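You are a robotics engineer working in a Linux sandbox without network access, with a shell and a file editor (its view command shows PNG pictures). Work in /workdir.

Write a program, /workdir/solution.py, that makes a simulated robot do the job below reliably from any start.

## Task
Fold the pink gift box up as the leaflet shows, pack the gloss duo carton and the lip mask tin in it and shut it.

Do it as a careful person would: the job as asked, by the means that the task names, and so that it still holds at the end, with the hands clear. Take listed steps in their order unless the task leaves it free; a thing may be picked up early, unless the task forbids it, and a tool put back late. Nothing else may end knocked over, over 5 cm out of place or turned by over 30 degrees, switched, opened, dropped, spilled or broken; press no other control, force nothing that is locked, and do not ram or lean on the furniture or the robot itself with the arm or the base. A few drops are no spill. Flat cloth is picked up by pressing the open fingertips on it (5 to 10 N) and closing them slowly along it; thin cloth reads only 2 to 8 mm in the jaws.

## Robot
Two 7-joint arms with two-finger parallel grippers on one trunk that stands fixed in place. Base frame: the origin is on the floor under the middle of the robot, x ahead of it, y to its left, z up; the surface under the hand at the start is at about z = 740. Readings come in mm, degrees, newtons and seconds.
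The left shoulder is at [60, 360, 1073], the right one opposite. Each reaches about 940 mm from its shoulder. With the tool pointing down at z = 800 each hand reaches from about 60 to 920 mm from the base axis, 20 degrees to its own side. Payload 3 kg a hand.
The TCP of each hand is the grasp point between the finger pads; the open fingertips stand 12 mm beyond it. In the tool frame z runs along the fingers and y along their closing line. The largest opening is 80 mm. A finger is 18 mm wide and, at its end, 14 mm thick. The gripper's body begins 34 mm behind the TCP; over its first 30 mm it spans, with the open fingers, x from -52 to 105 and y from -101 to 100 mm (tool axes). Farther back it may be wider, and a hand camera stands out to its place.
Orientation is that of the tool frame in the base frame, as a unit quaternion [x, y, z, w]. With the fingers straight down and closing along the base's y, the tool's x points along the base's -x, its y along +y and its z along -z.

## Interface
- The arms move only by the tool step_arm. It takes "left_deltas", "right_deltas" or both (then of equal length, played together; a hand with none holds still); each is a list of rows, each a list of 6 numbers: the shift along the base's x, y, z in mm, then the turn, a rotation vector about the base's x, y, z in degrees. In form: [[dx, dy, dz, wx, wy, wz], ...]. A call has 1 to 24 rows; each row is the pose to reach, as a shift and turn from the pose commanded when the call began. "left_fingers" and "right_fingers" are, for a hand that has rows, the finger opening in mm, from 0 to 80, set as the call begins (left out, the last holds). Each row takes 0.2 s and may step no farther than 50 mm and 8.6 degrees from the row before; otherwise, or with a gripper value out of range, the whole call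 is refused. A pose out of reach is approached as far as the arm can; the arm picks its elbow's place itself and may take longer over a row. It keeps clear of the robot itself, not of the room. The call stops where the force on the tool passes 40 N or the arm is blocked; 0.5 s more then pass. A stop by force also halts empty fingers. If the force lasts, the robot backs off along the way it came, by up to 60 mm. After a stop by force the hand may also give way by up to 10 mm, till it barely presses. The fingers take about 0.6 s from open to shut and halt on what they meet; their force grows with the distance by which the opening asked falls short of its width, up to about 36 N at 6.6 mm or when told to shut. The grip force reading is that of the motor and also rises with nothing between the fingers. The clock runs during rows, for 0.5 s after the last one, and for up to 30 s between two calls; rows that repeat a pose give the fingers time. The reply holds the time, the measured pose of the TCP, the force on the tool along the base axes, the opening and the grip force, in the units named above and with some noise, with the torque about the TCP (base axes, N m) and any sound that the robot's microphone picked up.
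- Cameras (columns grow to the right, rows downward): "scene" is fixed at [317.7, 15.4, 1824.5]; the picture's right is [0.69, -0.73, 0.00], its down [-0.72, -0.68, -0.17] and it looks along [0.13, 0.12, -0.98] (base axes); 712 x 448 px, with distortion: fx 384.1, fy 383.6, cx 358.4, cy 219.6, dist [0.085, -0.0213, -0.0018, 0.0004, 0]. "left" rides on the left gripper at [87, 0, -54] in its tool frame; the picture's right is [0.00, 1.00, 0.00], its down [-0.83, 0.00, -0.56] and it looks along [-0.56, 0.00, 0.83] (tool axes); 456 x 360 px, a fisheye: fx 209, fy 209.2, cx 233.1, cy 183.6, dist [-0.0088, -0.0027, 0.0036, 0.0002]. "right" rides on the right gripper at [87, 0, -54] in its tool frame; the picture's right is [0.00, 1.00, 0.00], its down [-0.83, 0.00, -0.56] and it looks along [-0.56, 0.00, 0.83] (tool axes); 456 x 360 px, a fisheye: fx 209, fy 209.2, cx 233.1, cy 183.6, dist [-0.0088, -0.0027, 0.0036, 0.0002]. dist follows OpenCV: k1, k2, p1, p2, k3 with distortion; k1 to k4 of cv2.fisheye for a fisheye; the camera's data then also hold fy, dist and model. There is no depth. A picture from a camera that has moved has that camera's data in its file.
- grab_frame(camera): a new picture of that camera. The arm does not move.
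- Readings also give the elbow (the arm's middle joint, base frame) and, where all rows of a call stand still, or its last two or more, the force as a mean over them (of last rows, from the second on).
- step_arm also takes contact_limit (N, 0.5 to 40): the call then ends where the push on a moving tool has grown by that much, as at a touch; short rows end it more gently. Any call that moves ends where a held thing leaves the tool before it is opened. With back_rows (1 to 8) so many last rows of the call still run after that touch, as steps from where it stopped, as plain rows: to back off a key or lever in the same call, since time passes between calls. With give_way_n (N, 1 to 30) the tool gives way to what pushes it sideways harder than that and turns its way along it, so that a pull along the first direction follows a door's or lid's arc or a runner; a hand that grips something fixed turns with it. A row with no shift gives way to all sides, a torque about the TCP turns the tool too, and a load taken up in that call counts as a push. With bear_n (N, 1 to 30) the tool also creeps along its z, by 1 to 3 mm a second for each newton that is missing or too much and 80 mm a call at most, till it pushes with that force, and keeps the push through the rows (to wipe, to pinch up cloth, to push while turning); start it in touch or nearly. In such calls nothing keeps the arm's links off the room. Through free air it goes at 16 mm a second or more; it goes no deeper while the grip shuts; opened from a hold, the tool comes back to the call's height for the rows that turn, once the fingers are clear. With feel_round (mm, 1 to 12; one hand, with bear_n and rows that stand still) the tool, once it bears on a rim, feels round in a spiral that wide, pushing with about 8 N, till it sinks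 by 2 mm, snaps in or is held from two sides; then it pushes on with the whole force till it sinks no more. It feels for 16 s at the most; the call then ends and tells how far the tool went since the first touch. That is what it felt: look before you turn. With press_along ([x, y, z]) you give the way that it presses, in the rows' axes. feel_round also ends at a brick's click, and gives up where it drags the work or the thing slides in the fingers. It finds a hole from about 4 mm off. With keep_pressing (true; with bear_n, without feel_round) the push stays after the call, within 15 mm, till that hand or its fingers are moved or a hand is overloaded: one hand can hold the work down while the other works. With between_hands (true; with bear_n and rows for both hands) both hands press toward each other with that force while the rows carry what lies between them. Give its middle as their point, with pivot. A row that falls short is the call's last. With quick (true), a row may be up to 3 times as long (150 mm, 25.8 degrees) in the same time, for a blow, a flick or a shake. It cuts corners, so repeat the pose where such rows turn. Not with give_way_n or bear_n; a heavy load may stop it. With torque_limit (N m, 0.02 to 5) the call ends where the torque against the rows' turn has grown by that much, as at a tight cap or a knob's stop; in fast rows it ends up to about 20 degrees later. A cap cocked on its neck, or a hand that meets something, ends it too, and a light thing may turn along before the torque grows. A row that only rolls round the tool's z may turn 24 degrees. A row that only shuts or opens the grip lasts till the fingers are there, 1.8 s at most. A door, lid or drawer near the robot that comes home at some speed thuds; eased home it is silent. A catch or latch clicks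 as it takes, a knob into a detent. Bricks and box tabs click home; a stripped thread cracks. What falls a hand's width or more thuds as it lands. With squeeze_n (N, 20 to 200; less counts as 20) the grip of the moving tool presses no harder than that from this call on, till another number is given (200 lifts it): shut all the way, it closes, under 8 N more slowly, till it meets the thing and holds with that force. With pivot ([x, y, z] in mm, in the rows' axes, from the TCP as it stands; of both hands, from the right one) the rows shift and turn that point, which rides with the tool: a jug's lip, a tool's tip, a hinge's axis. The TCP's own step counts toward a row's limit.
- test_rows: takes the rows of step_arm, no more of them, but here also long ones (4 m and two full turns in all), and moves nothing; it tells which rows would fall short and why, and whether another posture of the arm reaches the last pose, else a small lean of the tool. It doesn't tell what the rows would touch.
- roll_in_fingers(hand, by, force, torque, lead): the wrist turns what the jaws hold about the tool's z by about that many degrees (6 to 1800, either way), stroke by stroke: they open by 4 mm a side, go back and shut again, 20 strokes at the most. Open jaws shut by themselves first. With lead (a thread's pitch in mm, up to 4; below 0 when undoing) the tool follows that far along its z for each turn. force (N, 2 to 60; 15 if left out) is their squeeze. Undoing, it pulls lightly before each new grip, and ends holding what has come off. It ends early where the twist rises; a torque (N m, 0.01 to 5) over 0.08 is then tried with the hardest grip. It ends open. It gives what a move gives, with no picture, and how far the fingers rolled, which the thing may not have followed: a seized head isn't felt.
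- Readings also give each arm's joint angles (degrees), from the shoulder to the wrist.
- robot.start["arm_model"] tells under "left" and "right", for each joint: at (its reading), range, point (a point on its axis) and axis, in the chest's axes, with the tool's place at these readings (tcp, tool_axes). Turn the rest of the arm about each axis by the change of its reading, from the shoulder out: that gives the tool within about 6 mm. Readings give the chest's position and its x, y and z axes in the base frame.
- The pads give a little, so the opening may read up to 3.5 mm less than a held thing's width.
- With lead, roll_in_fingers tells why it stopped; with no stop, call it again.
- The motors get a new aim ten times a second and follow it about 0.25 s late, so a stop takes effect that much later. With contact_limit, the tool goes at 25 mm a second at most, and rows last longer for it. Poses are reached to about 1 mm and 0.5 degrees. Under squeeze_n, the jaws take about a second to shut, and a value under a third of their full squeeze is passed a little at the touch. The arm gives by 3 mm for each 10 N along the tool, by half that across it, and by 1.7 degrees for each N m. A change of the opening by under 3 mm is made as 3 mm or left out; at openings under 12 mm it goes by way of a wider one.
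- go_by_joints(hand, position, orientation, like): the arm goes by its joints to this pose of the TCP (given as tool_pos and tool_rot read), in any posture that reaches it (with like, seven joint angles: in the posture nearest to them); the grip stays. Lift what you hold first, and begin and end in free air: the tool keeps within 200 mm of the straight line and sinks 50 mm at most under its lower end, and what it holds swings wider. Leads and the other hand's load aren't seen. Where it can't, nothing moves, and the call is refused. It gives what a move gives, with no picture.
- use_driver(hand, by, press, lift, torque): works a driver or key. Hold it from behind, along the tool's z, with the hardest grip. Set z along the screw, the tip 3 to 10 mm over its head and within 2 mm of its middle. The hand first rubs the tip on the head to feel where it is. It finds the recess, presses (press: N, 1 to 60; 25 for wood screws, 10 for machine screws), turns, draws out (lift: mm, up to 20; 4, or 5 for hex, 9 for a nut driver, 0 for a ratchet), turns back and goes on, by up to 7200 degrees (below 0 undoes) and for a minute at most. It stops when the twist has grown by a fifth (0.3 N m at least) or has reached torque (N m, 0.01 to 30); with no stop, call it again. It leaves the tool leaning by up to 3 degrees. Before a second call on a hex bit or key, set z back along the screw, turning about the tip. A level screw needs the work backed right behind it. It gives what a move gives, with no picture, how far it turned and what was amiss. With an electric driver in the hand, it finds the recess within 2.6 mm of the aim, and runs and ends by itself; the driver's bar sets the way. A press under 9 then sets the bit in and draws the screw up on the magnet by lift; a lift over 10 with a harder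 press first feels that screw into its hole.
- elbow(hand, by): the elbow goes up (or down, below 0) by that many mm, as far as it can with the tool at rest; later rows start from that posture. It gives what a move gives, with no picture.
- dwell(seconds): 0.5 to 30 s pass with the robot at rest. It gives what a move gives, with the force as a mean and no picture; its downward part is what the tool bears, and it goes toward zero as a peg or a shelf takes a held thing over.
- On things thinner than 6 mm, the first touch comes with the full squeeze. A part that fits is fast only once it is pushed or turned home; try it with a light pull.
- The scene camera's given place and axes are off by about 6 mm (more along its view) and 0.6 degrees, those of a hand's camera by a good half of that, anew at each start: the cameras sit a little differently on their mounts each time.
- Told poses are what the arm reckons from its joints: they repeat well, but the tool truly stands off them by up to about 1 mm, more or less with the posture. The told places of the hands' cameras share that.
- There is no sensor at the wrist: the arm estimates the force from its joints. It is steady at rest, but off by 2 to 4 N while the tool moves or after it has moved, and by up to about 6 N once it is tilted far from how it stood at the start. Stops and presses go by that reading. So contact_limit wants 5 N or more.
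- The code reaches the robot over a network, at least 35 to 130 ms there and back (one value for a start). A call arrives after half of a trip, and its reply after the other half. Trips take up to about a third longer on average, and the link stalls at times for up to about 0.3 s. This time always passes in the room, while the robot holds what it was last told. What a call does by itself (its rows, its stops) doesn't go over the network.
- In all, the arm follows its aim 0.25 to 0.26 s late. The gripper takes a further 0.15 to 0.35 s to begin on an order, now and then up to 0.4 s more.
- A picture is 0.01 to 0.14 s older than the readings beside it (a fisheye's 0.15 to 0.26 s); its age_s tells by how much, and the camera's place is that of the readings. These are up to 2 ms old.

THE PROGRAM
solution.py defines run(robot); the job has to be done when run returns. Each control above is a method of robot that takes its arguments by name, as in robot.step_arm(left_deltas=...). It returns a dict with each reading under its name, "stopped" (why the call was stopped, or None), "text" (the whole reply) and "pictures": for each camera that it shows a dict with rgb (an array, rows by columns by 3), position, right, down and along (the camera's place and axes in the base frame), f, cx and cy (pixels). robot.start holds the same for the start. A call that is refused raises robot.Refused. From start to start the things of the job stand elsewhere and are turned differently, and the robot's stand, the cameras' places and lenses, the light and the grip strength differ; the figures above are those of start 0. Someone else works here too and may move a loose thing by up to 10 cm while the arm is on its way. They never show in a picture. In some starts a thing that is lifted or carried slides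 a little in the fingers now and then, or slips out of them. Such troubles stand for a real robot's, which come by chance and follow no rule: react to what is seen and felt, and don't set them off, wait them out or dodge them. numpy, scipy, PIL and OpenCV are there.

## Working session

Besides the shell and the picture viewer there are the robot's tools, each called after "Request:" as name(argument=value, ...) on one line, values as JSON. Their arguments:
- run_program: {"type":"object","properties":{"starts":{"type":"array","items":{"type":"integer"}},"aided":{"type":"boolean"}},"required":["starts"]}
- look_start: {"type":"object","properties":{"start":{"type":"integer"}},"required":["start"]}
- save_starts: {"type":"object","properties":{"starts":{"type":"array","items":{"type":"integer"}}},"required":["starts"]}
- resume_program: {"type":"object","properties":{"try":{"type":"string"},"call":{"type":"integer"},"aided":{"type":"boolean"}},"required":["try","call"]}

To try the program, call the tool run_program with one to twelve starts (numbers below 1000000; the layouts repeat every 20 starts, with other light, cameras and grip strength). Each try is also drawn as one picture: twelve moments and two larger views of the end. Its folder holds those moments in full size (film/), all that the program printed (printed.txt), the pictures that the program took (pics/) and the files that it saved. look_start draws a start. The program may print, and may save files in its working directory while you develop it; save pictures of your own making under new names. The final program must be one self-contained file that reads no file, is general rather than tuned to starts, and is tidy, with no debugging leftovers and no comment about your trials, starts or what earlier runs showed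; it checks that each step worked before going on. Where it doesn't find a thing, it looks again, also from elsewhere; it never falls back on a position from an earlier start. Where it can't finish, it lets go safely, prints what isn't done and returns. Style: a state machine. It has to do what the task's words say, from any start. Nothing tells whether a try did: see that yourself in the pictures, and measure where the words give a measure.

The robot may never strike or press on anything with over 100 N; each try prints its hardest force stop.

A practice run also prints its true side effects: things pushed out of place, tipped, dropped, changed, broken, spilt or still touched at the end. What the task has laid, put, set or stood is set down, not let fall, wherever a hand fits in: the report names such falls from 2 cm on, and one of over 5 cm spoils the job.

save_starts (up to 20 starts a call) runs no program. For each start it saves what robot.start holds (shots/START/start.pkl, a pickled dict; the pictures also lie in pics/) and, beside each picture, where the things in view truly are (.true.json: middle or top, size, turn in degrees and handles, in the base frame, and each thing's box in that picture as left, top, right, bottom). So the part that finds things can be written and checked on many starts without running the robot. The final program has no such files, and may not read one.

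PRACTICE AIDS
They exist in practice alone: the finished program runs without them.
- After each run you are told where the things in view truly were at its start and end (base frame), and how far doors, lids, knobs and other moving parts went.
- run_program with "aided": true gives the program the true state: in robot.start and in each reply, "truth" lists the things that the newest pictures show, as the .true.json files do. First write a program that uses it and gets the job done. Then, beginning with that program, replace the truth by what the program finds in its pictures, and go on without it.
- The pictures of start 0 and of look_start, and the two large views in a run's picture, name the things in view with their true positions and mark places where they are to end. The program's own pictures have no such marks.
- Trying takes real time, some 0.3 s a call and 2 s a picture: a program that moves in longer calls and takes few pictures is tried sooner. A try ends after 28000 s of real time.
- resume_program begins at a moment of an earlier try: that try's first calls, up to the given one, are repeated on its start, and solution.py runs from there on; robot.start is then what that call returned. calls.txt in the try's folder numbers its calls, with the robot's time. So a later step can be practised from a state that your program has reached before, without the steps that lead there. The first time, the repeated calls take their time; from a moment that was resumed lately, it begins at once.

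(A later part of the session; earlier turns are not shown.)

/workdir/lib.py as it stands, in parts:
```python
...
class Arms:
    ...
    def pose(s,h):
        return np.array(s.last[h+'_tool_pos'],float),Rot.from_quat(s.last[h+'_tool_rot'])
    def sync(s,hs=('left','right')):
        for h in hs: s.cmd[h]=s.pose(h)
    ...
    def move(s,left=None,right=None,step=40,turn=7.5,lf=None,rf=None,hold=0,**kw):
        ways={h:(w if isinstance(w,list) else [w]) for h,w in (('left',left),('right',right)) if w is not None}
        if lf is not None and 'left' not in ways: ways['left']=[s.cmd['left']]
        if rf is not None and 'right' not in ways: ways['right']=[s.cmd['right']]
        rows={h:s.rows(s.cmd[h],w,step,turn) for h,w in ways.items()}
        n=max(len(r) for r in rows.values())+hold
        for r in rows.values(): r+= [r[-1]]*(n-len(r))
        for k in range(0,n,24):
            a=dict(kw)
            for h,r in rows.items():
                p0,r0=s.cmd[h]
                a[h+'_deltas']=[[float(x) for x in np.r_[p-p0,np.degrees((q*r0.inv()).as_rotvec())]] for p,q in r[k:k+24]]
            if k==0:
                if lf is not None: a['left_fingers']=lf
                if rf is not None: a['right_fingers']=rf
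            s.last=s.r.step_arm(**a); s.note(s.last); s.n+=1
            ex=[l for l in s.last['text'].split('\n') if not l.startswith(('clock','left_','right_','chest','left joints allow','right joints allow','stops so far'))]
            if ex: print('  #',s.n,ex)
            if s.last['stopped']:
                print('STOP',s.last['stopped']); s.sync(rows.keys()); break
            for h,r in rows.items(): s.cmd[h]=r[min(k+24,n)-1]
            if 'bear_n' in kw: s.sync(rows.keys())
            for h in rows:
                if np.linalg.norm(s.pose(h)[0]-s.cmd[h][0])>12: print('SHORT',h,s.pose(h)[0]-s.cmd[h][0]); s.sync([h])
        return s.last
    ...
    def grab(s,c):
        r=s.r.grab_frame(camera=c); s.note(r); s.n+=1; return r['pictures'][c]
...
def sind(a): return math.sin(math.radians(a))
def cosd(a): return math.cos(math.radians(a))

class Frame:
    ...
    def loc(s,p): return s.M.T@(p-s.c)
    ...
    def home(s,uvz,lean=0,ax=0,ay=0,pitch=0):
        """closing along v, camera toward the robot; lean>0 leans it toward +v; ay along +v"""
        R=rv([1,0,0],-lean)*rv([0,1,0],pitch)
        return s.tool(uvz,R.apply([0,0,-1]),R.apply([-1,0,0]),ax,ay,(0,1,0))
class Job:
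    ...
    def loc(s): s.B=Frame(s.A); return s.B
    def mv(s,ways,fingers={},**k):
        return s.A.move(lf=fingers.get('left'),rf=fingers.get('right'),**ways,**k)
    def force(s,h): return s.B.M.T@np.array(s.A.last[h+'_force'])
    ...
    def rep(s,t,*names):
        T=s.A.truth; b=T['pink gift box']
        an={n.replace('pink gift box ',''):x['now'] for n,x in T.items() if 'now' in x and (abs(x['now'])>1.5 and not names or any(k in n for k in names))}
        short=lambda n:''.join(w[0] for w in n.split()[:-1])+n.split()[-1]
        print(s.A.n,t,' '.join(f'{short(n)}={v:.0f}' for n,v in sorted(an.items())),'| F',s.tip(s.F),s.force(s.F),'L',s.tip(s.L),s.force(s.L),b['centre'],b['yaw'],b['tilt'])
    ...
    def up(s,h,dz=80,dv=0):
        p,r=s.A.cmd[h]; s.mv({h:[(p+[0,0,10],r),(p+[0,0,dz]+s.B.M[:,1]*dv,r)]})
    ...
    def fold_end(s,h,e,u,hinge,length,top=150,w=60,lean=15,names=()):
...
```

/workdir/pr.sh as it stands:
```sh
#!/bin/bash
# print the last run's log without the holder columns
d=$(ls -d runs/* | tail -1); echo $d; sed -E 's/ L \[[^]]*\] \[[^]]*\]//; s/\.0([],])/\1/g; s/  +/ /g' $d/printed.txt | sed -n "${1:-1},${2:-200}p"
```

Request:
resume_program(try="031_start0", call=130, aided=true)

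```text
start 0: the program ran to its end; ended at 320 s after 48 calls; force stops 1, the hardest at 40 N; side effects: gift box front is still touched; gift box inner is still touched; picture: runs/032_start0/film.png
truly, at the start (base frame, mm): pink gift box middle [541.0, 72.0, 741.0], turned 180.0 degrees; gloss duo carton middle [520.0, 392.0, 749.0], turned 59.0 degrees; pink gift box inside top [541.0, 70.0, 743.0], turned 180.0 degrees; lip mask tin middle [532.0, -317.0, 749.0], turned -88.0 degrees; pink gift box left lid wing middle [645.0, -135.0, 741.0], turned to 0.0 degrees (shut 90.0, open 0.0); pink gift box lid flap middle [541.0, -226.0, 741.0], turned to 0.0 degrees (shut 90.0, open 0.0); pink gift box lid middle [541.0, -132.0, 741.0], turned to 0.0 degrees (shut 90.0, open 0.0); pink gift box left back ear middle [655.0, -32.0, 741.0], turned to 0.0 degrees (shut 90.0, open 0.0); pink gift box back wall middle [541.0, -33.0, 741.0], turned to -0.0 degrees (shut 90.0, open 0.0); pink gift box inner wall middle [541.0, 227.0, 741.0], turned to 0.0 degrees (shut 90.0, open 0.0); pink gift box wall top middle [541.0, 202.0, 741.0], turned to -0.0 degrees (shut 90.0, open 0.0); pink gift box right lid wing middle [437.0, -134.0, 741.0], turned to 0.0 degrees (shut 90.0, open 0.0); pink gift box front wall middle [541.0, 176.0, 741.0], turned to -0.0 degrees (shut 90.0, open 0.0); pink gift box left front ear middle [655.0, 178.0, 741.0], turned to -0.0 degrees (shut 90.0, open 0.0); pink gift box left side middle [655.0, 72.0, 741.0], turned to 0.0 degrees (shut 90.0, open 0.0); pink gift box right back ear middle [427.0, -32.0, 741.0], turned to 0.0 degrees (shut 90.0, open 0.0)
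truly, at the end (base frame, mm): pink gift box middle [558.0, 77.0, 742.0], turned -176.0 degrees; gloss duo carton middle [520.0, 392.0, 749.0], turned 59.0 degrees; pink gift box inside top [558.0, 75.0, 743.0], turned -176.0 degrees; lip mask tin middle [532.0, -317.0, 749.0], turned -88.0 degrees; pink gift box wall top middle [552.0, 155.0, 787.0], turned to 81.3 degrees (shut 90.0, open 0.0); pink gift box inner wall middle [553.0, 152.0, 766.0], turned to 99.2 degrees (shut 90.0, open 0.0); pink gift box left front ear middle [616.0, 160.0, 765.0], turned to 89.6 degrees (shut 90.0, open 0.0); pink gift box lid flap middle [579.0, -220.0, 742.0], turned to 2.9 degrees (shut 90.0, open 0.0); pink gift box left side middle [650.0, 84.0, 764.0], turned to 88.8 degrees (shut 90.0, open 0.0); pink gift box right side middle [466.0, 70.0, 764.0], turned to 88.8 degrees (shut 90.0, open 0.0); pink gift box lid middle [573.0, -126.0, 742.0], turned to -0.0 degrees (shut 90.0, open 0.0); pink gift box left lid wing middle [665.0, -122.0, 758.0], turned to 70.1 degrees (shut 90.0, open 0.0); pink gift box right lid wing middle [479.0, -135.0, 757.0], turned to 65.0 degrees (shut 90.0, open 0.0); pink gift box right back ear middle [497.0, -6.0, 764.0], turned to 89.2 degrees (shut 90.0, open 0.0); pink gift box left back ear middle [630.0, 1.0, 764.0], turned to 84.6 degrees (shut 90.0, open 0.0); pink gift box back wall middle [565.0, -27.0, 742.0], turned to 0.1 degrees (shut 90.0, open 0.0)
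truly, parts that move: pink gift box left lid wing turns from 90 (shut) to 0 (open) degrees: 0 at the start, 0 to 122.3 on the way, 70.1 at the end; pink gift box lid flap turns from 90 (shut) to 0 (open) degrees: 0 at the start, 0 to 2.9 on the way, 2.9 at the end; pink gift box lid turns from 90 (shut) to 0 (open) degrees: 0 at the start, 0 to 0.8 on the way, -0 at the end; pink gift box left back ear turns from 90 (shut) to 0 (open) degrees: 0 at the start, 0 to 84.7 on the way, 84.6 at the end; pink gift box back wall turns from 90 (shut) to 0 (open) degrees: -0 at the start, -0.1 to 0.1 on the way, 0.1 at the end; pink gift box inner wall turns from 90 (shut) to 0 (open) degrees: 0 at the start, 0 to 109 on the way, 99.2 at the end; pink gift box wall top turns from 90 (shut) to 0 (open) degrees: -0 at the start, -0 to 99.2 on the way, 81.3 at the end; pink gift box right lid wing turns from 90 (shut) to 0 (open) degrees: 0 at the start, -0.1 to 113.9 on the way, 65 at the end
0] -178.0 0
SHORT left [-10.9  -6.1  -3.3]
12 off bwall=-0 llwing=26 lid=0 lflap=0 rlwing=21 | F [  80.6 -183.1   71.9] [ 1.7 -0.4  0.6] L [ -91.3 -242.5   75.5] [ 2.2 -2.2 -1.3] [557.0, 77.0, 742.0] -176.0 0
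21 hold bwall=-0 llwing=26 lid=0 lflap=0 rlwing=21 | F [   0.2 -157.     7.5] [-4.9  2.1 21. ] L [ -59.6 -282.6  105.7] [ 2.1 -0.7  1. ] [557.0, 77.0, 741.0] -176.0 0
24 90 bwall=-0 llwing=26 lid=0 lflap=0 rlwing=76 | F [   3.1 -157.     7.6] [ 1.8 -0.9 18.7] L [ -61.6 -231.9   35.4] [-5.2 -1.7  1. ] [558.0, 77.0, 742.0] -175.0 0
26 top bwall=-0 llwing=26 lid=0 lflap=0 rlwing=114 | F [   3.1 -157.     7.6] [ 1.9 -1.  18.7] L [ -45.  -231.8   35.1] [-2.6  0.2  3.6] [558.0, 77.0, 742.0] -175.0 0
27 off bwall=-0 llwing=26 lid=0 lflap=0 rlwing=65 | F [   3.1 -157.     7.6] [ 2.  -0.7 18.5] L [ -80.4 -232.8   86. ] [ 1.3  0.7 -0.2] [558.0, 77.0, 742.0] -175.0 0
30 90 bwall=-0 llwing=85 lid=0 lflap=0 rlwing=65 | F [   2.  -157.5    7.7] [-0.5 -0.5 19.3] L [  64.4 -233.2   37.1] [ 6.7 -0.7  1.9] [559.0, 77.0, 742.0] -176.0 0
32 top bwall=-0 llwing=122 lid=0 lflap=0 rlwing=65 | F [   1.5 -157.7    7.7] [-1.2 -0.4 19.4] L [  47.9 -233.5   34.9] [6.5 0.3 1.5] [559.0, 77.0, 742.0] -176.0 0
33 off bwall=-0 llwing=70 lid=0 lflap=0 rlwing=65 | F [   1.5 -157.7    7.7] [-1.  -0.3 18.9] L [  81.3 -233.    86.2] [-0.4  0.2  0.4] [559.0, 77.0, 742.0] -176.0 0
36 wings bwall=-0 llwing=70 lid=0 lflap=0 rlwing=65 | F [  -0.8 -156.9   79.5] [2.  0.1 1.8] L [  -0.3 -293.1  105.6] [ 1.4  1.2 -0.7] [558.0, 77.0, 742.0] -176.0 0
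39 pinch bwall=-0 llwing=70 lid=0 lflap=0 rlwing=65 | F [-0.1 78.1 27.9] [-0.5  0.8  1.6] L [   0.6 -329.9  100.2] [ 2.  -1.2 -0.3] [558.0, 77.0, 742.0] -176.0 0
42 at bwall=-0 llwing=70 lid=0 lflap=0 rlwing=65 | F [-0.1 78.4 28.1] [-0.8  0.9  0.5] L [   0.5 -301.4    3.4] [-1.8 -3.4  5.5] [558.0, 77.0, 742.0] -176.0 0
43 push bwall=-0 llwing=70 lid=-0 lflap=0 rlwing=65 | F [ 0.1 80.7 28.1] [0.1 6.5 1.3] L [   1.4 -292.7    3.4] [  0.7 -12.    5.7] [558.0, 80.0, 742.0] -176.0 0
44 up bwall=-0 llwing=70 lid=0 lflap=2 rlwing=65 | F [ 0.7 82.9 28.2] [-0.5 12.3  2. ] L [   1.  -289.9    3.5] [  0.7 -11.6   1.1] [558.0, 82.0, 742.0] -176.0 0
45 arc bwall=-0 llwing=70 lid=0 lflap=3 rlwing=65 | F [ 0.1 78.1 28.1] [-1.  -0.1  0.6] L [   1.3 -269.5   35.7] [-1.4 -0.7 -0.3] [558.0, 77.0, 742.0] -176.0 0
46 off bwall=-0 llwing=70 lid=-0 lflap=3 rlwing=65 | F [ 0.2 78.2 28. ] [-0.  -0.3  0.3] L [   1.  -311.2   83.3] [ 0.8 -3.1 -2.5] [558.0, 77.0, 742.0] -176.0 0
```

```bash
cd /workdir && ./pr.sh 1 6 | cut -c1-250; sed -n 1,4p runs/032_start0/printed.txt | cut -c1-250
```

```text
runs/032_start0
 # 7 ['stopped in row 3 (right hand): the force on the tool passed its limit at 40 N (the readings are from after the stop); the commanded pose is now the measured one']
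STOP stopped in row 3 (right hand): the force on the tool passed its limit at 40 N (the readings are from after the stop); the commanded pose is now the measured one
9 push bwall=-0 llwing=0 lid=0 lflap=0 rlwing=-0 | F [ 84.1 -202. 7.3] [19. 0.2 0.7] [550, 79, 742] -177.0 0
SHORT left [11.1 6.5 3.3]
11 arc bwall=-0 llwing=63 lid=0 lflap=0 rlwing=47 | F [ 64.4 -206. 36.1] [15.9 8.1 21.7] [554, 78, 742] -178.0 0
SHORT left [-10.9 -6.1 -3.3]
  # 7 ['stopped in row 3 (right hand): the force on the tool passed its limit at 40 N (the readings are from after the stop); the commanded pose is now the measured one']
STOP stopped in row 3 (right hand): the force on the tool passed its limit at 40 N (the readings are from after the stop); the commanded pose is now the measured one
9 push bwall=-0 llwing=0 lid=0 lflap=0 rlwing=-0 | F [  84.1 -202.     7.3] [19.   0.2  0.7] L [ -82.3 -212.4    7. ] [-19.7  -2.7   9.7] [550.0, 79.0, 742.0] -177.0 0
SHORT left [11.1  6.5  3.3]
```

```bash
cd /workdir && cat >> lib.py <<'E'
    def lift_end(s,h,e,u,hinge,length,n,w=40,top=50):
        B=s.B; edge=hinge+length
        P=lambda v,z,lean:B.home((u,e*v,z),e*lean,ay=e*w/2)
        s.mv({h:P(edge+10,80,5)},{h:w}); s.mv({h:P(edge+8,10,5)},step=25); s.mv({h:P(edge+5,0,5)},step=2,hold=1); s.rep('at')
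        f0=e*s.force(h)[1]; d=6
        for i in range(5):
            s.mv({h:P(edge-d,0,5)},step=1.5,hold=1); f=e*s.force(h)[1]-f0; s.rep(f'push {d:.1f} {f:.1f}')
            if f>n-2: break
            d+=min(6,(n-f)/1.3)
        s.mv({h:P(edge-d-1,4,1)},step=1.5,hold=1); s.rep('up')
        W=[P(hinge-(d+1)*(1-a/120)+length*cosd(a),length*sind(a),max(1,a/3)) for a in range(10,top+1,5)]
        s.mv({h:W[:4]},step=5,hold=1); s.rep('arc')
        s.mv({h:W[4:]},step=5,hold=5); s.rep('arc')
        s.mv({h:[P(edge+4,length*sind(top-10),top/3),P(edge+15,80,10)]},step=10); s.rep('off')
E
cat > solution.py <<'E'
import sys, os
sys.path.insert(0,'/workdir')
from lib import *
def run(robot):
    J=Job(robot); F,L=J.F,J.L
    J.A.grab('scene'); B=J.loc()
    _rep=J.rep
    J.rep=lambda t,*n:_rep(t,'lid','back wall')
    J.lift_end(L,-1,0,280,36,20,top=55)
    J.fold_end(L,-1,0,280,36,top=175)
    J.A.grab(L); J.up(L); J.A.grab('scene'); J.A.grab(L)
E
```

```text
(no output)
```

Request:
resume_program(try="032_start0", call=169, aided=true)

```text
start 0: the program ran to its end; ended at 343 s after 23 calls; force stops 1, the hardest at 40 N; side effects: gift box front is still touched; gift box inner is still touched; picture: runs/033_start0/film.png
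truly, at the start (base frame, mm): pink gift box middle [541.0, 72.0, 741.0], turned 180.0 degrees; gloss duo carton middle [520.0, 392.0, 749.0], turned 59.0 degrees; pink gift box inside top [541.0, 70.0, 743.0], turned 180.0 degrees; lip mask tin middle [532.0, -317.0, 749.0], turned -88.0 degrees; pink gift box left lid wing middle [645.0, -135.0, 741.0], turned to 0.0 degrees (shut 90.0, open 0.0); pink gift box lid flap middle [541.0, -226.0, 741.0], turned to 0.0 degrees (shut 90.0, open 0.0); pink gift box lid middle [541.0, -132.0, 741.0], turned to 0.0 degrees (shut 90.0, open 0.0); pink gift box left back ear middle [655.0, -32.0, 741.0], turned to 0.0 degrees (shut 90.0, open 0.0); pink gift box back wall middle [541.0, -33.0, 741.0], turned to -0.0 degrees (shut 90.0, open 0.0); pink gift box inner wall middle [541.0, 227.0, 741.0], turned to 0.0 degrees (shut 90.0, open 0.0); pink gift box wall top middle [541.0, 202.0, 741.0], turned to -0.0 degrees (shut 90.0, open 0.0); pink gift box right lid wing middle [437.0, -134.0, 741.0], turned to 0.0 degrees (shut 90.0, open 0.0); pink gift box front wall middle [541.0, 176.0, 741.0], turned to -0.0 degrees (shut 90.0, open 0.0); pink gift box left front ear middle [655.0, 178.0, 741.0], turned to -0.0 degrees (shut 90.0, open 0.0); pink gift box left side middle [655.0, 72.0, 741.0], turned to 0.0 degrees (shut 90.0, open 0.0); pink gift box right back ear middle [427.0, -32.0, 741.0], turned to 0.0 degrees (shut 90.0, open 0.0)
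truly, at the end (base frame, mm): pink gift box middle [558.0, 77.0, 742.0], turned -176.0 degrees; gloss duo carton middle [520.0, 392.0, 749.0], turned 59.0 degrees; pink gift box inside top [558.0, 75.0, 743.0], turned -176.0 degrees; lip mask tin middle [532.0, -317.0, 749.0], turned -88.0 degrees; pink gift box wall top middle [552.0, 155.0, 787.0], turned to 81.5 degrees (shut 90.0, open 0.0); pink gift box inner wall middle [553.0, 152.0, 765.0], turned to 99.0 degrees (shut 90.0, open 0.0); pink gift box front wall middle [552.0, 158.0, 764.0], turned to 89.6 degrees (shut 90.0, open 0.0); pink gift box right front ear middle [489.0, 150.0, 765.0], turned to 89.6 degrees (shut 90.0, open 0.0); pink gift box left side middle [650.0, 83.0, 764.0], turned to 88.8 degrees (shut 90.0, open 0.0); pink gift box right side middle [466.0, 70.0, 764.0], turned to 88.8 degrees (shut 90.0, open 0.0); pink gift box lid flap middle [579.0, -220.0, 743.0], turned to 4.8 degrees (shut 90.0, open 0.0); pink gift box lid middle [573.0, -126.0, 742.0], turned to -0.0 degrees (shut 90.0, open 0.0); pink gift box left lid wing middle [666.0, -122.0, 758.0], turned to 70.1 degrees (shut 90.0, open 0.0); pink gift box right lid wing middle [479.0, -136.0, 757.0], turned to 64.9 degrees (shut 90.0, open 0.0); pink gift box right back ear middle [497.0, -7.0, 764.0], turned to 89.1 degrees (shut 90.0, open 0.0); pink gift box left back ear middle [630.0, 1.0, 764.0], turned to 84.6 degrees (shut 90.0, open 0.0)
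truly, parts that move: pink gift box left lid wing turns from 90 (shut) to 0 (open) degrees: 0 at the start, 0 to 122.3 on the way, 70.1 at the end; pink gift box lid flap turns from 90 (shut) to 0 (open) degrees: 0 at the start, 0 to 18 on the way, 4.8 at the end; pink gift box lid turns from 90 (shut) to 0 (open) degrees: 0 at the start, 0 to 3.7 on the way, -0 at the end; pink gift box left back ear turns from 90 (shut) to 0 (open) degrees: 0 at the start, 0 to 84.7 on the way, 84.6 at the end; pink gift box back wall turns from 90 (shut) to 0 (open) degrees: -0 at the start, -0.1 to 0.1 on the way, 0.1 at the end; pink gift box inner wall turns from 90 (shut) to 0 (open) degrees: 0 at the start, 0 to 99.6 on the way, 99 at the end; pink gift box wall top turns from 90 (shut) to 0 (open) degrees: -0 at the start, -0 to 81.5 on the way, 81.5 at the end; pink gift box right lid wing turns from 90 (shut) to 0 (open) degrees: 0 at the start, -0.1 to 113.9 on the way, 64.9 at the end
4 at bwall=-0 llwing=70 lid=-0 lflap=0 rlwing=65 | F [-0.1 78.1 28. ] [-0.7  1.5  0.8] L [   0.6 -302.     3.3] [ 0.2 -2.7  2. ] [558.0, 77.0, 742.0] -176.0 0
5 push 6.0 8.6 bwall=-0 llwing=70 lid=-0 lflap=0 rlwing=65 | F [-0.1 79.4 28. ] [-0.4  5.4  1.2] L [   0.8 -294.2    3.2] [  0.  -11.3   7.3] [558.0, 78.0, 742.0] -176.0 0
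6 push 12.0 12.7 bwall=-0 llwing=70 lid=-0 lflap=0 rlwing=65 | F [ 0.5 81.8 27.8] [-0.5 10.5  2.3] L [   1. -291.    3.] [ -1.  -15.5   7.3] [558.0, 81.0, 742.0] -176.0 0
7 push 17.6 18.3 bwall=-0 llwing=70 lid=-0 lflap=0 rlwing=65 | F [ 0.9 84.  28.2] [-0.2 15.3  3.8] L [   1.2 -288.1    3.1] [ -0.5 -21.    6.4] [558.0, 83.0, 742.0] -176.0 0
8 up bwall=-0 llwing=70 lid=-0 lflap=2 rlwing=65 | F [ 1.  85.6 28.4] [-0.7 19.1  4.8] L [   1.  -286.2    3.3] [ -0.2 -18.7  -1. ] [558.0, 85.0, 742.0] -176.0 0
9 arc bwall=-0 llwing=70 lid=4 lflap=2 rlwing=65 | F [ 1.  85.5 28.4] [-0.9 19.3  4.8] L [   0.9 -285.9   18.3] [  0.7 -18.5  -1.4] [558.0, 85.0, 742.0] -176.0 0
10 arc bwall=-0 llwing=70 lid=-0 lflap=4 rlwing=65 | F [ 0.1 78.  28. ] [-0.6  0.9  1.5] L [   0.6 -271.5   35.5] [ 0.6 -0.6  0.1] [558.0, 77.0, 742.0] -176.0 0
11 off bwall=-0 llwing=70 lid=-0 lflap=4 rlwing=65 | F [ 0.1 78.  28. ] [0.1 0.7 0.5] L [   0.3 -311.5   83. ] [ 0.7 -0.8 -0.5] [558.0, 77.0, 742.0] -176.0 0
14 50 bwall=-0 llwing=70 lid=1 lflap=18 rlwing=65 | F [ 0.5 83.3 28. ] [-0.7 13.1  2.3] L [   1.8 -278.4   25.7] [ -1.2 -14.8   2.3] [558.0, 83.0, 742.0] -176.0 0
15 90 bwall=0 llwing=70 lid=0 lflap=5 rlwing=65 | F [ 0.1 78.1 28. ] [-0.9  1.2  0.4] L [   0.5 -253.4   32.6] [ 1.4 -1.  -0.5] [558.0, 77.0, 742.0] -176.0 0
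16 120 bwall=0 llwing=70 lid=-0 lflap=5 rlwing=65 | F [ 0.2 78.2 28. ] [-0.4  1.2  0.4] L [   0.3 -236.3   29.4] [ 0.2 -1.1 -1.7] [558.0, 77.0, 742.0] -176.0 0
18 top bwall=0 llwing=70 lid=-0 lflap=5 rlwing=65 | F [ 0.1 78.2 28. ] [-0.1  1.4  0.3] L [   0.6 -226.2   14.5] [ 0.5 -1.4  2.2] [558.0, 77.0, 742.0] -176.0 0
19 off bwall=0 llwing=70 lid=-0 lflap=5 rlwing=65 | F [ 0.2 78.2 28. ] [-0.2  1.4  0.3] L [  -0.1 -275.5   32.1] [ 1.3 -0.1 -1.4] [558.0, 77.0, 742.0] -176.0 0
```

```bash
cd /workdir && cat >> lib.py <<'E'
    def tilt_end(s,h,e,u,hinge,length,n,top=45):
        B=s.B; edge=hinge+length; w=80
        def P(v,z,lean=None):
            if lean is None: lean=math.degrees(math.asin((2.5-z)/(80 if z<2.5 else 94)))
            return B.home((u,e*v,z),e*lean,ay=e*w/2)
        s.mv({h:P(edge+10,80,3)},{h:w}); s.mv({h:P(edge+8,10,3)},step=25); s.mv({h:P(edge+5,0,3)},step=2,hold=1); s.rep('at')
        f0=e*s.force(h)[1]; d=6
        for i in range(5):
            s.mv({h:P(edge-d,0,3)},step=1.5,hold=1); f=e*s.force(h)[1]-f0; s.rep(f'push {d:.1f} {f:.1f}')
            if f>n-2: break
            d+=min(6,(n-f)/1.3)
        s.mv({h:P(edge-d-1,4)},step=1.5,hold=1); s.rep('up')
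        W=[P(hinge-(d+1)*(1-a/120)+length*cosd(a),length*sind(a)) for a in range(10,top+1,5)]
        s.mv({h:W[:3]},step=4,hold=1); s.rep('arc')
        s.mv({h:W[3:]},step=4,hold=5); s.rep('arc')
        s.mv({h:[P(edge+4,length*sind(top),-8),P(edge+15,80,5)]},step=10); s.rep('off')
E
sed -i 's/J.lift_end(L,-1,0,280,36,20,top=55)/J.tilt_end(L,-1,0,280,36,14)/' solution.py
```

```text
(no output)
```

Request:
resume_program(try="032_start0", call=169, aided=true)

```text
start 0: the program ran to its end; ended at 340 s after 22 calls; force stops 0; side effects: gift box front is still touched; gift box inner is still touched; picture: runs/034_start0/film.png
truly, at the start (base frame, mm): pink gift box middle [541.0, 72.0, 741.0], turned 180.0 degrees; gloss duo carton middle [520.0, 392.0, 749.0], turned 59.0 degrees; pink gift box inside top [541.0, 70.0, 743.0], turned 180.0 degrees; lip mask tin middle [532.0, -317.0, 749.0], turned -88.0 degrees; pink gift box left lid wing middle [645.0, -135.0, 741.0], turned to 0.0 degrees (shut 90.0, open 0.0); pink gift box lid flap middle [541.0, -226.0, 741.0], turned to 0.0 degrees (shut 90.0, open 0.0); pink gift box lid middle [541.0, -132.0, 741.0], turned to 0.0 degrees (shut 90.0, open 0.0); pink gift box left back ear middle [655.0, -32.0, 741.0], turned to 0.0 degrees (shut 90.0, open 0.0); pink gift box back wall middle [541.0, -33.0, 741.0], turned to -0.0 degrees (shut 90.0, open 0.0); pink gift box inner wall middle [541.0, 227.0, 741.0], turned to 0.0 degrees (shut 90.0, open 0.0); pink gift box wall top middle [541.0, 202.0, 741.0], turned to -0.0 degrees (shut 90.0, open 0.0); pink gift box right lid wing middle [437.0, -134.0, 741.0], turned to 0.0 degrees (shut 90.0, open 0.0); pink gift box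 front wall middle [541.0, 176.0, 741.0], turned to -0.0 degrees (shut 90.0, open 0.0); pink gift box left front ear middle [655.0, 178.0, 741.0], turned to -0.0 degrees (shut 90.0, open 0.0); pink gift box left side middle [655.0, 72.0, 741.0], turned to 0.0 degrees (shut 90.0, open 0.0); pink gift box right back ear middle [427.0, -32.0, 741.0], turned to 0.0 degrees (shut 90.0, open 0.0)
truly, at the end (base frame, mm): pink gift box middle [558.0, 77.0, 742.0], turned -176.0 degrees; gloss duo carton middle [520.0, 392.0, 749.0], turned 59.0 degrees; pink gift box inside top [558.0, 75.0, 743.0], turned -176.0 degrees; lip mask tin middle [532.0, -317.0, 749.0], turned -88.0 degrees; pink gift box wall top middle [552.0, 155.0, 787.0], turned to 81.7 degrees (shut 90.0, open 0.0); pink gift box inner wall middle [553.0, 152.0, 765.0], turned to 98.8 degrees (shut 90.0, open 0.0); pink gift box front wall middle [552.0, 158.0, 764.0], turned to 89.6 degrees (shut 90.0, open 0.0); pink gift box right front ear middle [489.0, 150.0, 765.0], turned to 89.6 degrees (shut 90.0, open 0.0); pink gift box left side middle [650.0, 83.0, 764.0], turned to 88.8 degrees (shut 90.0, open 0.0); pink gift box right side middle [466.0, 70.0, 764.0], turned to 88.8 degrees (shut 90.0, open 0.0); pink gift box lid flap middle [580.0, -220.0, 742.0], turned to 0.1 degrees (shut 90.0, open 0.0); pink gift box lid middle [573.0, -126.0, 742.0], turned to -0.0 degrees (shut 90.0, open 0.0); pink gift box left lid wing middle [666.0, -122.0, 758.0], turned to 70.1 degrees (shut 90.0, open 0.0); pink gift box right lid wing middle [479.0, -136.0, 757.0], turned to 65.0 degrees (shut 90.0, open 0.0); pink gift box right back ear middle [498.0, -7.0, 764.0], turned to 89.2 degrees (shut 90.0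, open 0.0); pink gift box left back ear middle [630.0, 1.0, 764.0], turned to 84.6 degrees (shut 90.0, open 0.0)
truly, parts that move: pink gift box left lid wing turns from 90 (shut) to 0 (open) degrees: 0 at the start, 0 to 70.1 on the way, 70.1 at the end; pink gift box lid flap turns from 90 (shut) to 0 (open) degrees: 0 at the start, 0 to 5.6 on the way, 0.1 at the end; pink gift box lid turns from 90 (shut) to 0 (open) degrees: 0 at the start, 0 to 0.1 on the way, -0 at the end; pink gift box left back ear turns from 90 (shut) to 0 (open) degrees: 0 at the start, 0 to 84.6 on the way, 84.6 at the end; pink gift box back wall turns from 90 (shut) to 0 (open) degrees: -0 at the start, -0 to 0.1 on the way, 0.1 at the end; pink gift box inner wall turns from 90 (shut) to 0 (open) degrees: 0 at the start, 0 to 99.4 on the way, 98.8 at the end; pink gift box wall top turns from 90 (shut) to 0 (open) degrees: -0 at the start, -0 to 81.7 on the way, 81.7 at the end; pink gift box right lid wing turns from 90 (shut) to 0 (open) degrees: 0 at the start, 0 to 65 on the way, 65 at the end
4 at llwing=70 lid=-0 lflap=0 rlwing=65 | F [-0.1 78.1 28. ] [-1.4  1.1  1.3] L [   0.6 -280.9    3.4] [ 0.1 -1.3  2.2] [558.0, 77.0, 742.0] -176.0 0
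5 push 6.0 10.6 llwing=70 lid=-0 lflap=0 rlwing=65 | F [ 0.1 80.3 28. ] [-0.4  7.3  2. ] L [   0.8 -273.4    3.1] [ -0.5 -11.9   1.4] [558.0, 79.0, 742.0] -176.0 0
6 push 8.6 12.8 llwing=70 lid=-0 lflap=0 rlwing=65 | F [ 0.5 81.2 28. ] [-0.6  9.2  2.1] L [   0.8 -272.5    2.7] [ -0.4 -14.1   2.1] [558.0, 80.0, 742.0] -176.0 0
7 up llwing=70 lid=-0 lflap=6 rlwing=65 | F [ 0.5 82.5 27.9] [-1.  11.   2.7] L [   0.7 -271.2    4. ] [  1.3 -11.6   2.3] [558.0, 82.0, 742.0] -176.0 0
8 arc bwall=0 llwing=70 lid=0 lflap=0 rlwing=65 | F [ 0.  77.6 28. ] [-0.8 -0.3  0.2] L [   0.7 -265.     8.7] [-1.2  0.1  2. ] [558.0, 76.0, 742.0] -176.0 0
9 arc bwall=0 llwing=70 lid=0 lflap=0 rlwing=65 | F [ 0.  78.9 28.1] [-0.6  3.4  0.6] L [   0.3 -262.    16.3] [ 0.8 -3.8  2.5] [558.0, 78.0, 742.0] -176.0 0
10 off bwall=0 llwing=70 lid=-0 lflap=0 rlwing=65 | F [ 0.3 78.2 27.8] [-0.1  1.1  0.9] L [  -0.2 -291.2   83.4] [ 0.7 -1.9 -0.7] [558.0, 77.0, 742.0] -176.0 0
13 50 bwall=0 llwing=70 lid=0 lflap=-0 rlwing=65 | F [ 0.3 78.2 27.9] [0.4 0.2 0.4] L [   0.5 -272.4   24.8] [ 0.8 -1.9 -0.6] [558.0, 77.0, 742.0] -176.0 0
14 90 bwall=0 llwing=70 lid=0 lflap=-0 rlwing=65 | F [ 0.3 78.2 27.9] [0.4 0.2 0.3] L [   0.2 -252.5   32.4] [-1.2 -0.6 -0.6] [558.0, 77.0, 742.0] -176.0 0
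15 120 bwall=0 llwing=70 lid=0 lflap=-0 rlwing=65 | F [ 0.2 78.2 27.9] [0.6 0.3 0.2] L [  -0.2 -236.    29.7] [ 2.  -0.3  0.4] [558.0, 77.0, 742.0] -176.0 0
17 top bwall=0 llwing=70 lid=-0 lflap=0 rlwing=65 | F [ 0.2 78.4 28. ] [-0.   1.   0.7] L [   0.3 -226.1   14.5] [ 0.7 -1.1  2.3] [558.0, 77.0, 742.0] -176.0 0
18 off bwall=0 llwing=70 lid=-0 lflap=0 rlwing=65 | F [ 0.3 78.2 27.9] [0.5 0.9 0.8] L [   0.4 -275.5   32.5] [1.5 0.2 1.3] [558.0, 77.0, 742.0] -176.0 0
```

```bash
cd /workdir && sed -i 's/J.tilt_end(L,-1,0,280,36,14)/J.lift_end(L,-1,0,280,36,26,top=55)/' solution.py && python - <<'E'
s=open('/workdir/lib.py').read()
s=s.replace("""s.mv({h:P(edge-d-1,4,1)},step=1.5,hold=1); s.rep('up')
        W=[P(hinge-(d+1)*(1-a/120)+length*cosd(a),length*sind(a),max(1,a/3)) for a in range(10,top+1,5)]
        s.mv({h:W[:4]},step=5,hold=1); s.rep('arc')""","""s.mv({h:P(edge-d-1,4,4)},step=1.5,hold=1); s.rep('up')
        W=[P(hinge-(d+1)*(1-a/90)+length*cosd(a),length*sind(a),max(4,a/5)) for a in range(10,top+1,5)]
        for k in range(4): s.mv({h:W[k]},step=5,hold=1); s.rep('arc')""")
open('/workdir/lib.py','w').write(s)
E
```

```text
(no output)
```

Request:
resume_program(try="032_start0", call=169, aided=true)

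```text
start 0: the program ran to its end; ended at 349 s after 28 calls; force stops 1, the hardest at 40 N; side effects: gift box front is still touched; gift box inner is still touched; picture: runs/035_start0/film.png
truly, at the start (base frame, mm): pink gift box middle [541.0, 72.0, 741.0], turned 180.0 degrees; gloss duo carton middle [520.0, 392.0, 749.0], turned 59.0 degrees; pink gift box inside top [541.0, 70.0, 743.0], turned 180.0 degrees; lip mask tin middle [532.0, -317.0, 749.0], turned -88.0 degrees; pink gift box left lid wing middle [645.0, -135.0, 741.0], turned to 0.0 degrees (shut 90.0, open 0.0); pink gift box lid flap middle [541.0, -226.0, 741.0], turned to 0.0 degrees (shut 90.0, open 0.0); pink gift box lid middle [541.0, -132.0, 741.0], turned to 0.0 degrees (shut 90.0, open 0.0); pink gift box left back ear middle [655.0, -32.0, 741.0], turned to 0.0 degrees (shut 90.0, open 0.0); pink gift box back wall middle [541.0, -33.0, 741.0], turned to -0.0 degrees (shut 90.0, open 0.0); pink gift box inner wall middle [541.0, 227.0, 741.0], turned to 0.0 degrees (shut 90.0, open 0.0); pink gift box wall top middle [541.0, 202.0, 741.0], turned to -0.0 degrees (shut 90.0, open 0.0); pink gift box right lid wing middle [437.0, -134.0, 741.0], turned to 0.0 degrees (shut 90.0, open 0.0); pink gift box front wall middle [541.0, 176.0, 741.0], turned to -0.0 degrees (shut 90.0, open 0.0); pink gift box left front ear middle [655.0, 178.0, 741.0], turned to -0.0 degrees (shut 90.0, open 0.0); pink gift box left side middle [655.0, 72.0, 741.0], turned to 0.0 degrees (shut 90.0, open 0.0); pink gift box right back ear middle [427.0, -32.0, 741.0], turned to 0.0 degrees (shut 90.0, open 0.0)
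truly, at the end (base frame, mm): pink gift box middle [559.0, 90.0, 742.0], turned -176.0 degrees; gloss duo carton middle [520.0, 392.0, 749.0], turned 59.0 degrees; pink gift box inside top [559.0, 89.0, 744.0], turned -176.0 degrees; lip mask tin middle [532.0, -317.0, 749.0], turned -88.0 degrees; pink gift box wall top middle [553.0, 168.0, 788.0], turned to 81.7 degrees (shut 90.0, open 0.0); pink gift box inner wall middle [554.0, 165.0, 767.0], turned to 98.8 degrees (shut 90.0, open 0.0); pink gift box front wall middle [553.0, 172.0, 766.0], turned to 89.7 degrees (shut 90.0, open 0.0); pink gift box right front ear middle [490.0, 163.0, 766.0], turned to 89.6 degrees (shut 90.0, open 0.0); pink gift box left side middle [651.0, 97.0, 765.0], turned to 88.8 degrees (shut 90.0, open 0.0); pink gift box right side middle [468.0, 83.0, 765.0], turned to 88.8 degrees (shut 90.0, open 0.0); pink gift box lid flap middle [582.0, -207.0, 742.0], turned to 0.0 degrees (shut 90.0, open 0.0); pink gift box lid middle [575.0, -112.0, 742.0], turned to -0.0 degrees (shut 90.0, open 0.0); pink gift box right lid wing middle [481.0, -123.0, 757.0], turned to 64.9 degrees (shut 90.0, open 0.0); pink gift box left lid wing middle [668.0, -108.0, 758.0], turned to 70.1 degrees (shut 90.0, open 0.0); pink gift box right back ear middle [499.0, 7.0, 764.0], turned to 89.1 degrees (shut 90.0, open 0.0); pink gift box left back ear middle [632.0, 15.0, 764.0], turned to 84.6 degrees (shut 90.0, open 0.0)
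truly, parts that move: pink gift box left lid wing turns from 90 (shut) to 0 (open) degrees: 0 at the start, 0 to 70.1 on the way, 70.1 at the end; pink gift box lid flap turns from 90 (shut) to 0 (open) degrees: 0 at the start, -0.1 to 0.3 on the way, 0 at the end; pink gift box lid turns from 90 (shut) to 0 (open) degrees: 0 at the start, 0 to 5.4 on the way, -0 at the end; pink gift box left back ear turns from 90 (shut) to 0 (open) degrees: 0 at the start, 0 to 84.6 on the way, 84.6 at the end; pink gift box back wall turns from 90 (shut) to 0 (open) degrees: -0 at the start, -0 to 0.5 on the way, 0.5 at the end; pink gift box inner wall turns from 90 (shut) to 0 (open) degrees: 0 at the start, 0 to 99.6 on the way, 98.8 at the end; pink gift box wall top turns from 90 (shut) to 0 (open) degrees: -0 at the start, -0 to 81.7 on the way, 81.7 at the end; pink gift box right lid wing turns from 90 (shut) to 0 (open) degrees: 0 at the start, 0 to 65 on the way, 64.9 at the end
 F [ 1.  86.4 28.7] [ 0.1 22.3  4.8] L [   1.7 -284.9    2.9] [  0.8 -25.8   5.3] [559.0, 86.0, 742.0] -176.0 0
SHORT right [  2.5 -12.3   1.2]
9 push 25.2 27.1 llwing=70 lid=-0 lflap=-0 rlwing=65 | F [ 1.5 87.7 29. ] [ 0.1 25.1  5.8] L [   1.7 -283.5    2.9] [  1.5 -29.8   4. ] [559.0, 87.0, 742.0] -176.0 0
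  # 10 ['stopped in row 9 (right hand): the force on the tool passed its limit at 40 N (the readings are from after the stop); the commanded pose is now the measured one']
STOP stopped in row 9 (right hand): the force on the tool passed its limit at 40 N (the readings are from after the stop); the commanded pose is now the measured one
10 up llwing=70 lid=-0 lflap=-0 rlwing=65 | F [ 1.5 91.1 29.6] [-1.3  6.8  1.3] L [   1.  -278.3    3.5] [ 2.2 -6.6 -1.5] [558.0, 91.0, 742.0] -176.0 1
11 arc llwing=70 lid=1 lflap=-0 rlwing=65 | F [ 2.1 94.6 29.3] [-0.2  9.2  2.2] L [  -0.3 -275.4    6.7] [  1.7 -10.7   0.5] [558.0, 94.0, 742.0] -176.0 1
12 arc llwing=70 lid=2 lflap=-0 rlwing=65 | F [ 2.  94.4 29.3] [-0.7  9.4  2.6] L [  -0.2 -275.7    9.7] [-0.3 -9.8 -0.4] [558.0, 94.0, 742.0] -176.0 1
13 arc llwing=70 lid=2 lflap=-0 rlwing=65 | F [ 2.  94.1 29.3] [-0.4  8.4  2.5] L [  -0.5 -276.2   12.6] [ 0.1 -8.5  0. ] [558.0, 93.0, 742.0] -176.0 1
14 arc llwing=70 lid=2 lflap=-0 rlwing=65 | F [ 2.  93.4 29.2] [-0.2  7.   2.1] L [   0.  -276.5   16.2] [ 0.6 -9.1 -0.2] [558.0, 93.0, 742.0] -176.0 1
15 arc llwing=70 lid=5 lflap=0 rlwing=65 | F [ 2.2 94.2 29.2] [-0.5  8.9  1.6] L [   0.6 -274.7   32.8] [  1.3 -10.1  -1.7] [559.0, 94.0, 742.0] -176.0 1
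16 off llwing=70 lid=-0 lflap=0 rlwing=65 | F [ 2.3 91.5 29.2] [0.7 1.2 0.4] L [  -0.3 -311.6   83.6] [-0.5 -0.4 -0.9] [559.0, 90.0, 742.0] -176.0 1
19 50 llwing=70 lid=-0 lflap=0 rlwing=65 | F [ 2.2 91.5 29.2] [-0.3  1.6  1.3] L [  -0.4 -273.    24.6] [1.  1.  0.6] [559.0, 90.0, 742.0] -176.0 1
20 90 bwall=0 llwing=70 lid=-0 lflap=0 rlwing=65 | F [ 2.2 91.5 29.2] [-0.3  1.5  1.1] L [  -0.4 -253.    31.9] [ 2.1 -2.1 -1. ] [559.0, 90.0, 742.0] -176.0 1
21 120 bwall=0 llwing=70 lid=0 lflap=0 rlwing=65 | F [ 2.2 91.5 29.3] [-0.5  0.9  1.3] L [  -0.  -236.9   29.6] [-0.9 -0.  -0.8] [559.0, 90.0, 742.0] -176.0 1
23 top bwall=0 llwing=70 lid=-0 lflap=0 rlwing=65 | F [ 2.2 91.6 29.3] [-0.2  1.4  1.4] L [  -0.1 -226.6   14.6] [ 1.  -3.   4.4] [559.0, 91.0, 742.0] -176.0 1
24 off bwall=0 llwing=70 lid=-0 lflap=0 rlwing=65 | F [ 2.2 91.5 29.2] [-1.1  0.9  1.3] L [  -0.5 -276.1   32.4] [ 1.6 -1.4 -0.8] [559.0, 90.0, 742.0] -176.0 1
```

```bash
cd /workdir && python - <<'E'
s=open('/workdir/lib.py').read()
s=s.replace("""if np.linalg.norm(s.pose(h)[0]-s.cmd[h][0])>12: print('SHORT',h,s.pose(h)[0]-s.cmd[h][0]); s.sync([h])""","""if h+' hand out of reach' in s.last['text']: print('SHORT',h,s.pose(h)[0]-s.cmd[h][0]); s.sync([h])""")
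open('/workdir/lib.py','w').write(s)
E
sed -i 's/280,36,26,top=55/280,36,24,top=55/' solution.py
```

```text
(no output)
```

Request:
resume_program(try="032_start0", call=169, aided=true)

```text
start 0: the program ran to its end; ended at 347 s after 27 calls; force stops 0; side effects: gift box front is still touched; gift box inner is still touched; picture: runs/036_start0/film.png
truly, at the start (base frame, mm): pink gift box middle [541.0, 72.0, 741.0], turned 180.0 degrees; gloss duo carton middle [520.0, 392.0, 749.0], turned 59.0 degrees; pink gift box inside top [541.0, 70.0, 743.0], turned 180.0 degrees; lip mask tin middle [532.0, -317.0, 749.0], turned -88.0 degrees; pink gift box left lid wing middle [645.0, -135.0, 741.0], turned to 0.0 degrees (shut 90.0, open 0.0); pink gift box lid flap middle [541.0, -226.0, 741.0], turned to 0.0 degrees (shut 90.0, open 0.0); pink gift box lid middle [541.0, -132.0, 741.0], turned to 0.0 degrees (shut 90.0, open 0.0); pink gift box left back ear middle [655.0, -32.0, 741.0], turned to 0.0 degrees (shut 90.0, open 0.0); pink gift box back wall middle [541.0, -33.0, 741.0], turned to -0.0 degrees (shut 90.0, open 0.0); pink gift box inner wall middle [541.0, 227.0, 741.0], turned to 0.0 degrees (shut 90.0, open 0.0); pink gift box wall top middle [541.0, 202.0, 741.0], turned to -0.0 degrees (shut 90.0, open 0.0); pink gift box right lid wing middle [437.0, -134.0, 741.0], turned to 0.0 degrees (shut 90.0, open 0.0); pink gift box front wall middle [541.0, 176.0, 741.0], turned to -0.0 degrees (shut 90.0, open 0.0); pink gift box left front ear middle [655.0, 178.0, 741.0], turned to -0.0 degrees (shut 90.0, open 0.0); pink gift box left side middle [655.0, 72.0, 741.0], turned to 0.0 degrees (shut 90.0, open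 0.0); pink gift box right back ear middle [427.0, -32.0, 741.0], turned to 0.0 degrees (shut 90.0, open 0.0)
truly, at the end (base frame, mm): pink gift box middle [558.0, 76.0, 742.0], turned -176.0 degrees; gloss duo carton middle [520.0, 392.0, 749.0], turned 59.0 degrees; pink gift box inside top [558.0, 75.0, 743.0], turned -176.0 degrees; lip mask tin middle [532.0, -317.0, 749.0], turned -88.0 degrees; pink gift box wall top middle [552.0, 155.0, 787.0], turned to 81.4 degrees (shut 90.0, open 0.0); pink gift box inner wall middle [553.0, 151.0, 766.0], turned to 99.1 degrees (shut 90.0, open 0.0); pink gift box front wall middle [552.0, 158.0, 764.0], turned to 89.6 degrees (shut 90.0, open 0.0); pink gift box right front ear middle [489.0, 150.0, 765.0], turned to 89.6 degrees (shut 90.0, open 0.0); pink gift box left side middle [650.0, 83.0, 764.0], turned to 88.8 degrees (shut 90.0, open 0.0); pink gift box right side middle [466.0, 70.0, 764.0], turned to 88.8 degrees (shut 90.0, open 0.0); pink gift box lid flap middle [579.0, -221.0, 742.0], turned to 0.2 degrees (shut 90.0, open 0.0); pink gift box lid middle [573.0, -126.0, 742.0], turned to -0.0 degrees (shut 90.0, open 0.0); pink gift box left lid wing middle [665.0, -123.0, 758.0], turned to 70.1 degrees (shut 90.0, open 0.0); pink gift box right lid wing middle [479.0, -136.0, 757.0], turned to 64.9 degrees (shut 90.0, open 0.0); pink gift box right back ear middle [497.0, -7.0, 764.0], turned to 89.1 degrees (shut 90.0, open 0.0); pink gift box left back ear middle [630.0, 1.0, 764.0], turned to 84.6 degrees (shut 90.0, open 0.0)
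truly, parts that move: pink gift box left lid wing turns from 90 (shut) to 0 (open) degrees: 0 at the start, 0 to 70.1 on the way, 70.1 at the end; pink gift box lid flap turns from 90 (shut) to 0 (open) degrees: 0 at the start, 0 to 0.9 on the way, 0.2 at the end; pink gift box lid turns from 90 (shut) to 0 (open) degrees: 0 at the start, 0 to 8.4 on the way, -0 at the end; pink gift box left back ear turns from 90 (shut) to 0 (open) degrees: 0 at the start, 0 to 84.6 on the way, 84.6 at the end; pink gift box back wall turns from 90 (shut) to 0 (open) degrees: -0 at the start, -0 to 0.1 on the way, 0.1 at the end; pink gift box inner wall turns from 90 (shut) to 0 (open) degrees: 0 at the start, 0 to 99.6 on the way, 99.1 at the end; pink gift box wall top turns from 90 (shut) to 0 (open) degrees: -0 at the start, -0 to 81.4 on the way, 81.4 at the end; pink gift box right lid wing turns from 90 (shut) to 0 (open) degrees: 0 at the start, 0 to 65 on the way, 64.9 at the end
 lid=-0 lflap=0 rlwing=65 | F [ 0.1 79.2 28.1] [-0.7  4.8  1. ] L [   0.8 -294.5    3.3] [ -1.5 -10.    5.6] [558.0, 78.0, 742.0] -176.0 0
6 push 12.0 13.7 llwing=70 lid=-0 lflap=0 rlwing=65 | F [ 0.5 81.7 28.1] [-0.6 10.3  1.4] L [   1.1 -290.9    3.1] [ -2.3 -16.4   6.1] [558.0, 81.0, 742.0] -176.0 0
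7 push 18.0 19.5 llwing=70 lid=-0 lflap=0 rlwing=65 | F [ 0.8 84.2 28.3] [-0.2 15.6  3. ] L [   1.3 -288.     2.9] [ -0.7 -22.2   7.4] [558.0, 83.0, 742.0] -176.0 0
8 push 21.5 23.1 llwing=70 lid=-0 lflap=-0 rlwing=65 | F [ 0.9 85.8 28.6] [-0.3 20.7  4.1] L [   1.7 -285.7    2.9] [ -0.9 -25.8   5.9] [558.0, 85.0, 742.0] -176.0 0
9 up llwing=70 lid=1 lflap=-0 rlwing=65 | F [ 1.6 87.  28.8] [-0.1 23.9  5.1] L [   0.9 -284.5    4.6] [  2.  -23.2  -2.6] [558.0, 87.0, 742.0] -176.0 0
10 arc llwing=70 lid=1 lflap=-0 rlwing=65 | F [ 1.4 86.9 28.8] [-0.7 23.4  4.9] L [   1.  -285.2    7.1] [  1.3 -21.   -0.6] [558.0, 86.0, 742.0] -176.0 0
11 arc llwing=70 lid=2 lflap=-0 rlwing=65 | F [ 1.2 86.5 28.8] [-0.6 22.1  4.7] L [   0.4 -285.4   10.3] [  1.1 -20.3  -0.1] [558.0, 86.0, 742.0] -176.0 0
12 arc llwing=70 lid=3 lflap=-0 rlwing=65 | F [ 1.1 86.2 28.8] [-0.9 21.5  4.7] L [   0.6 -285.5   13.2] [ -1.8 -19.6  -0.8] [558.0, 86.0, 742.0] -176.0 0
13 arc llwing=70 lid=4 lflap=-0 rlwing=65 | F [ 1.2 86.1 28.8] [-0.3 20.8  4.4] L [   0.5 -285.6   16.6] [  1.6 -22.8  -0.9] [558.0, 86.0, 742.0] -176.0 0
14 arc llwing=70 lid=8 lflap=1 rlwing=65 | F [ 1.2 86.7 28.9] [-0.4 22.5  4.8] L [   1.4 -283.3   33.7] [  3.  -24.2   2.5] [559.0, 86.0, 742.0] -176.0 0
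15 off llwing=70 lid=-0 lflap=1 rlwing=65 | F [ 0.1 77.9 28. ] [-0.8  1.2 -0.5] L [   0.2 -311.3   83.5] [-1.3 -0.5 -1. ] [558.0, 77.0, 742.0] -176.0 0
18 50 llwing=70 lid=0 lflap=0 rlwing=65 | F [ 0.1 77.9 28. ] [-0.1  0.4  0. ] L [   0.2 -272.5   25. ] [-0.7 -2.2 -2.2] [558.0, 77.0, 742.0] -176.0 0
19 90 bwall=0 llwing=70 lid=-0 lflap=0 rlwing=65 | F [ 0.1 77.9 28. ] [-0.2  0.5 -0.1] L [  -0.1 -252.9   32.6] [ 0.5 -1.6 -0.8] [558.0, 77.0, 742.0] -176.0 0
20 120 bwall=0 llwing=70 lid=-0 lflap=0 rlwing=65 | F [ 0.1 78.  28. ] [-0.1  0.4  0.3] L [   0.4 -236.    29.6] [1.6 0.4 1.1] [558.0, 77.0, 742.0] -176.0 0
22 top bwall=0 llwing=70 lid=-0 lflap=0 rlwing=65 | F [ 0.  77.9 28. ] [-0.8  0.2  0.1] L [   0.3 -226.1   14.8] [ 2.1 -1.7  2.5] [558.0, 77.0, 742.0] -176.0 0
23 off bwall=0 llwing=70 lid=-0 lflap=0 rlwing=65 | F [ 0.1 78.  28. ] [-0.6  0.6  0.4] L [   0.5 -275.8   32.6] [ 1.2 -1.4 -1.9] [558.0, 77.0, 742.0] -176.0 0
```

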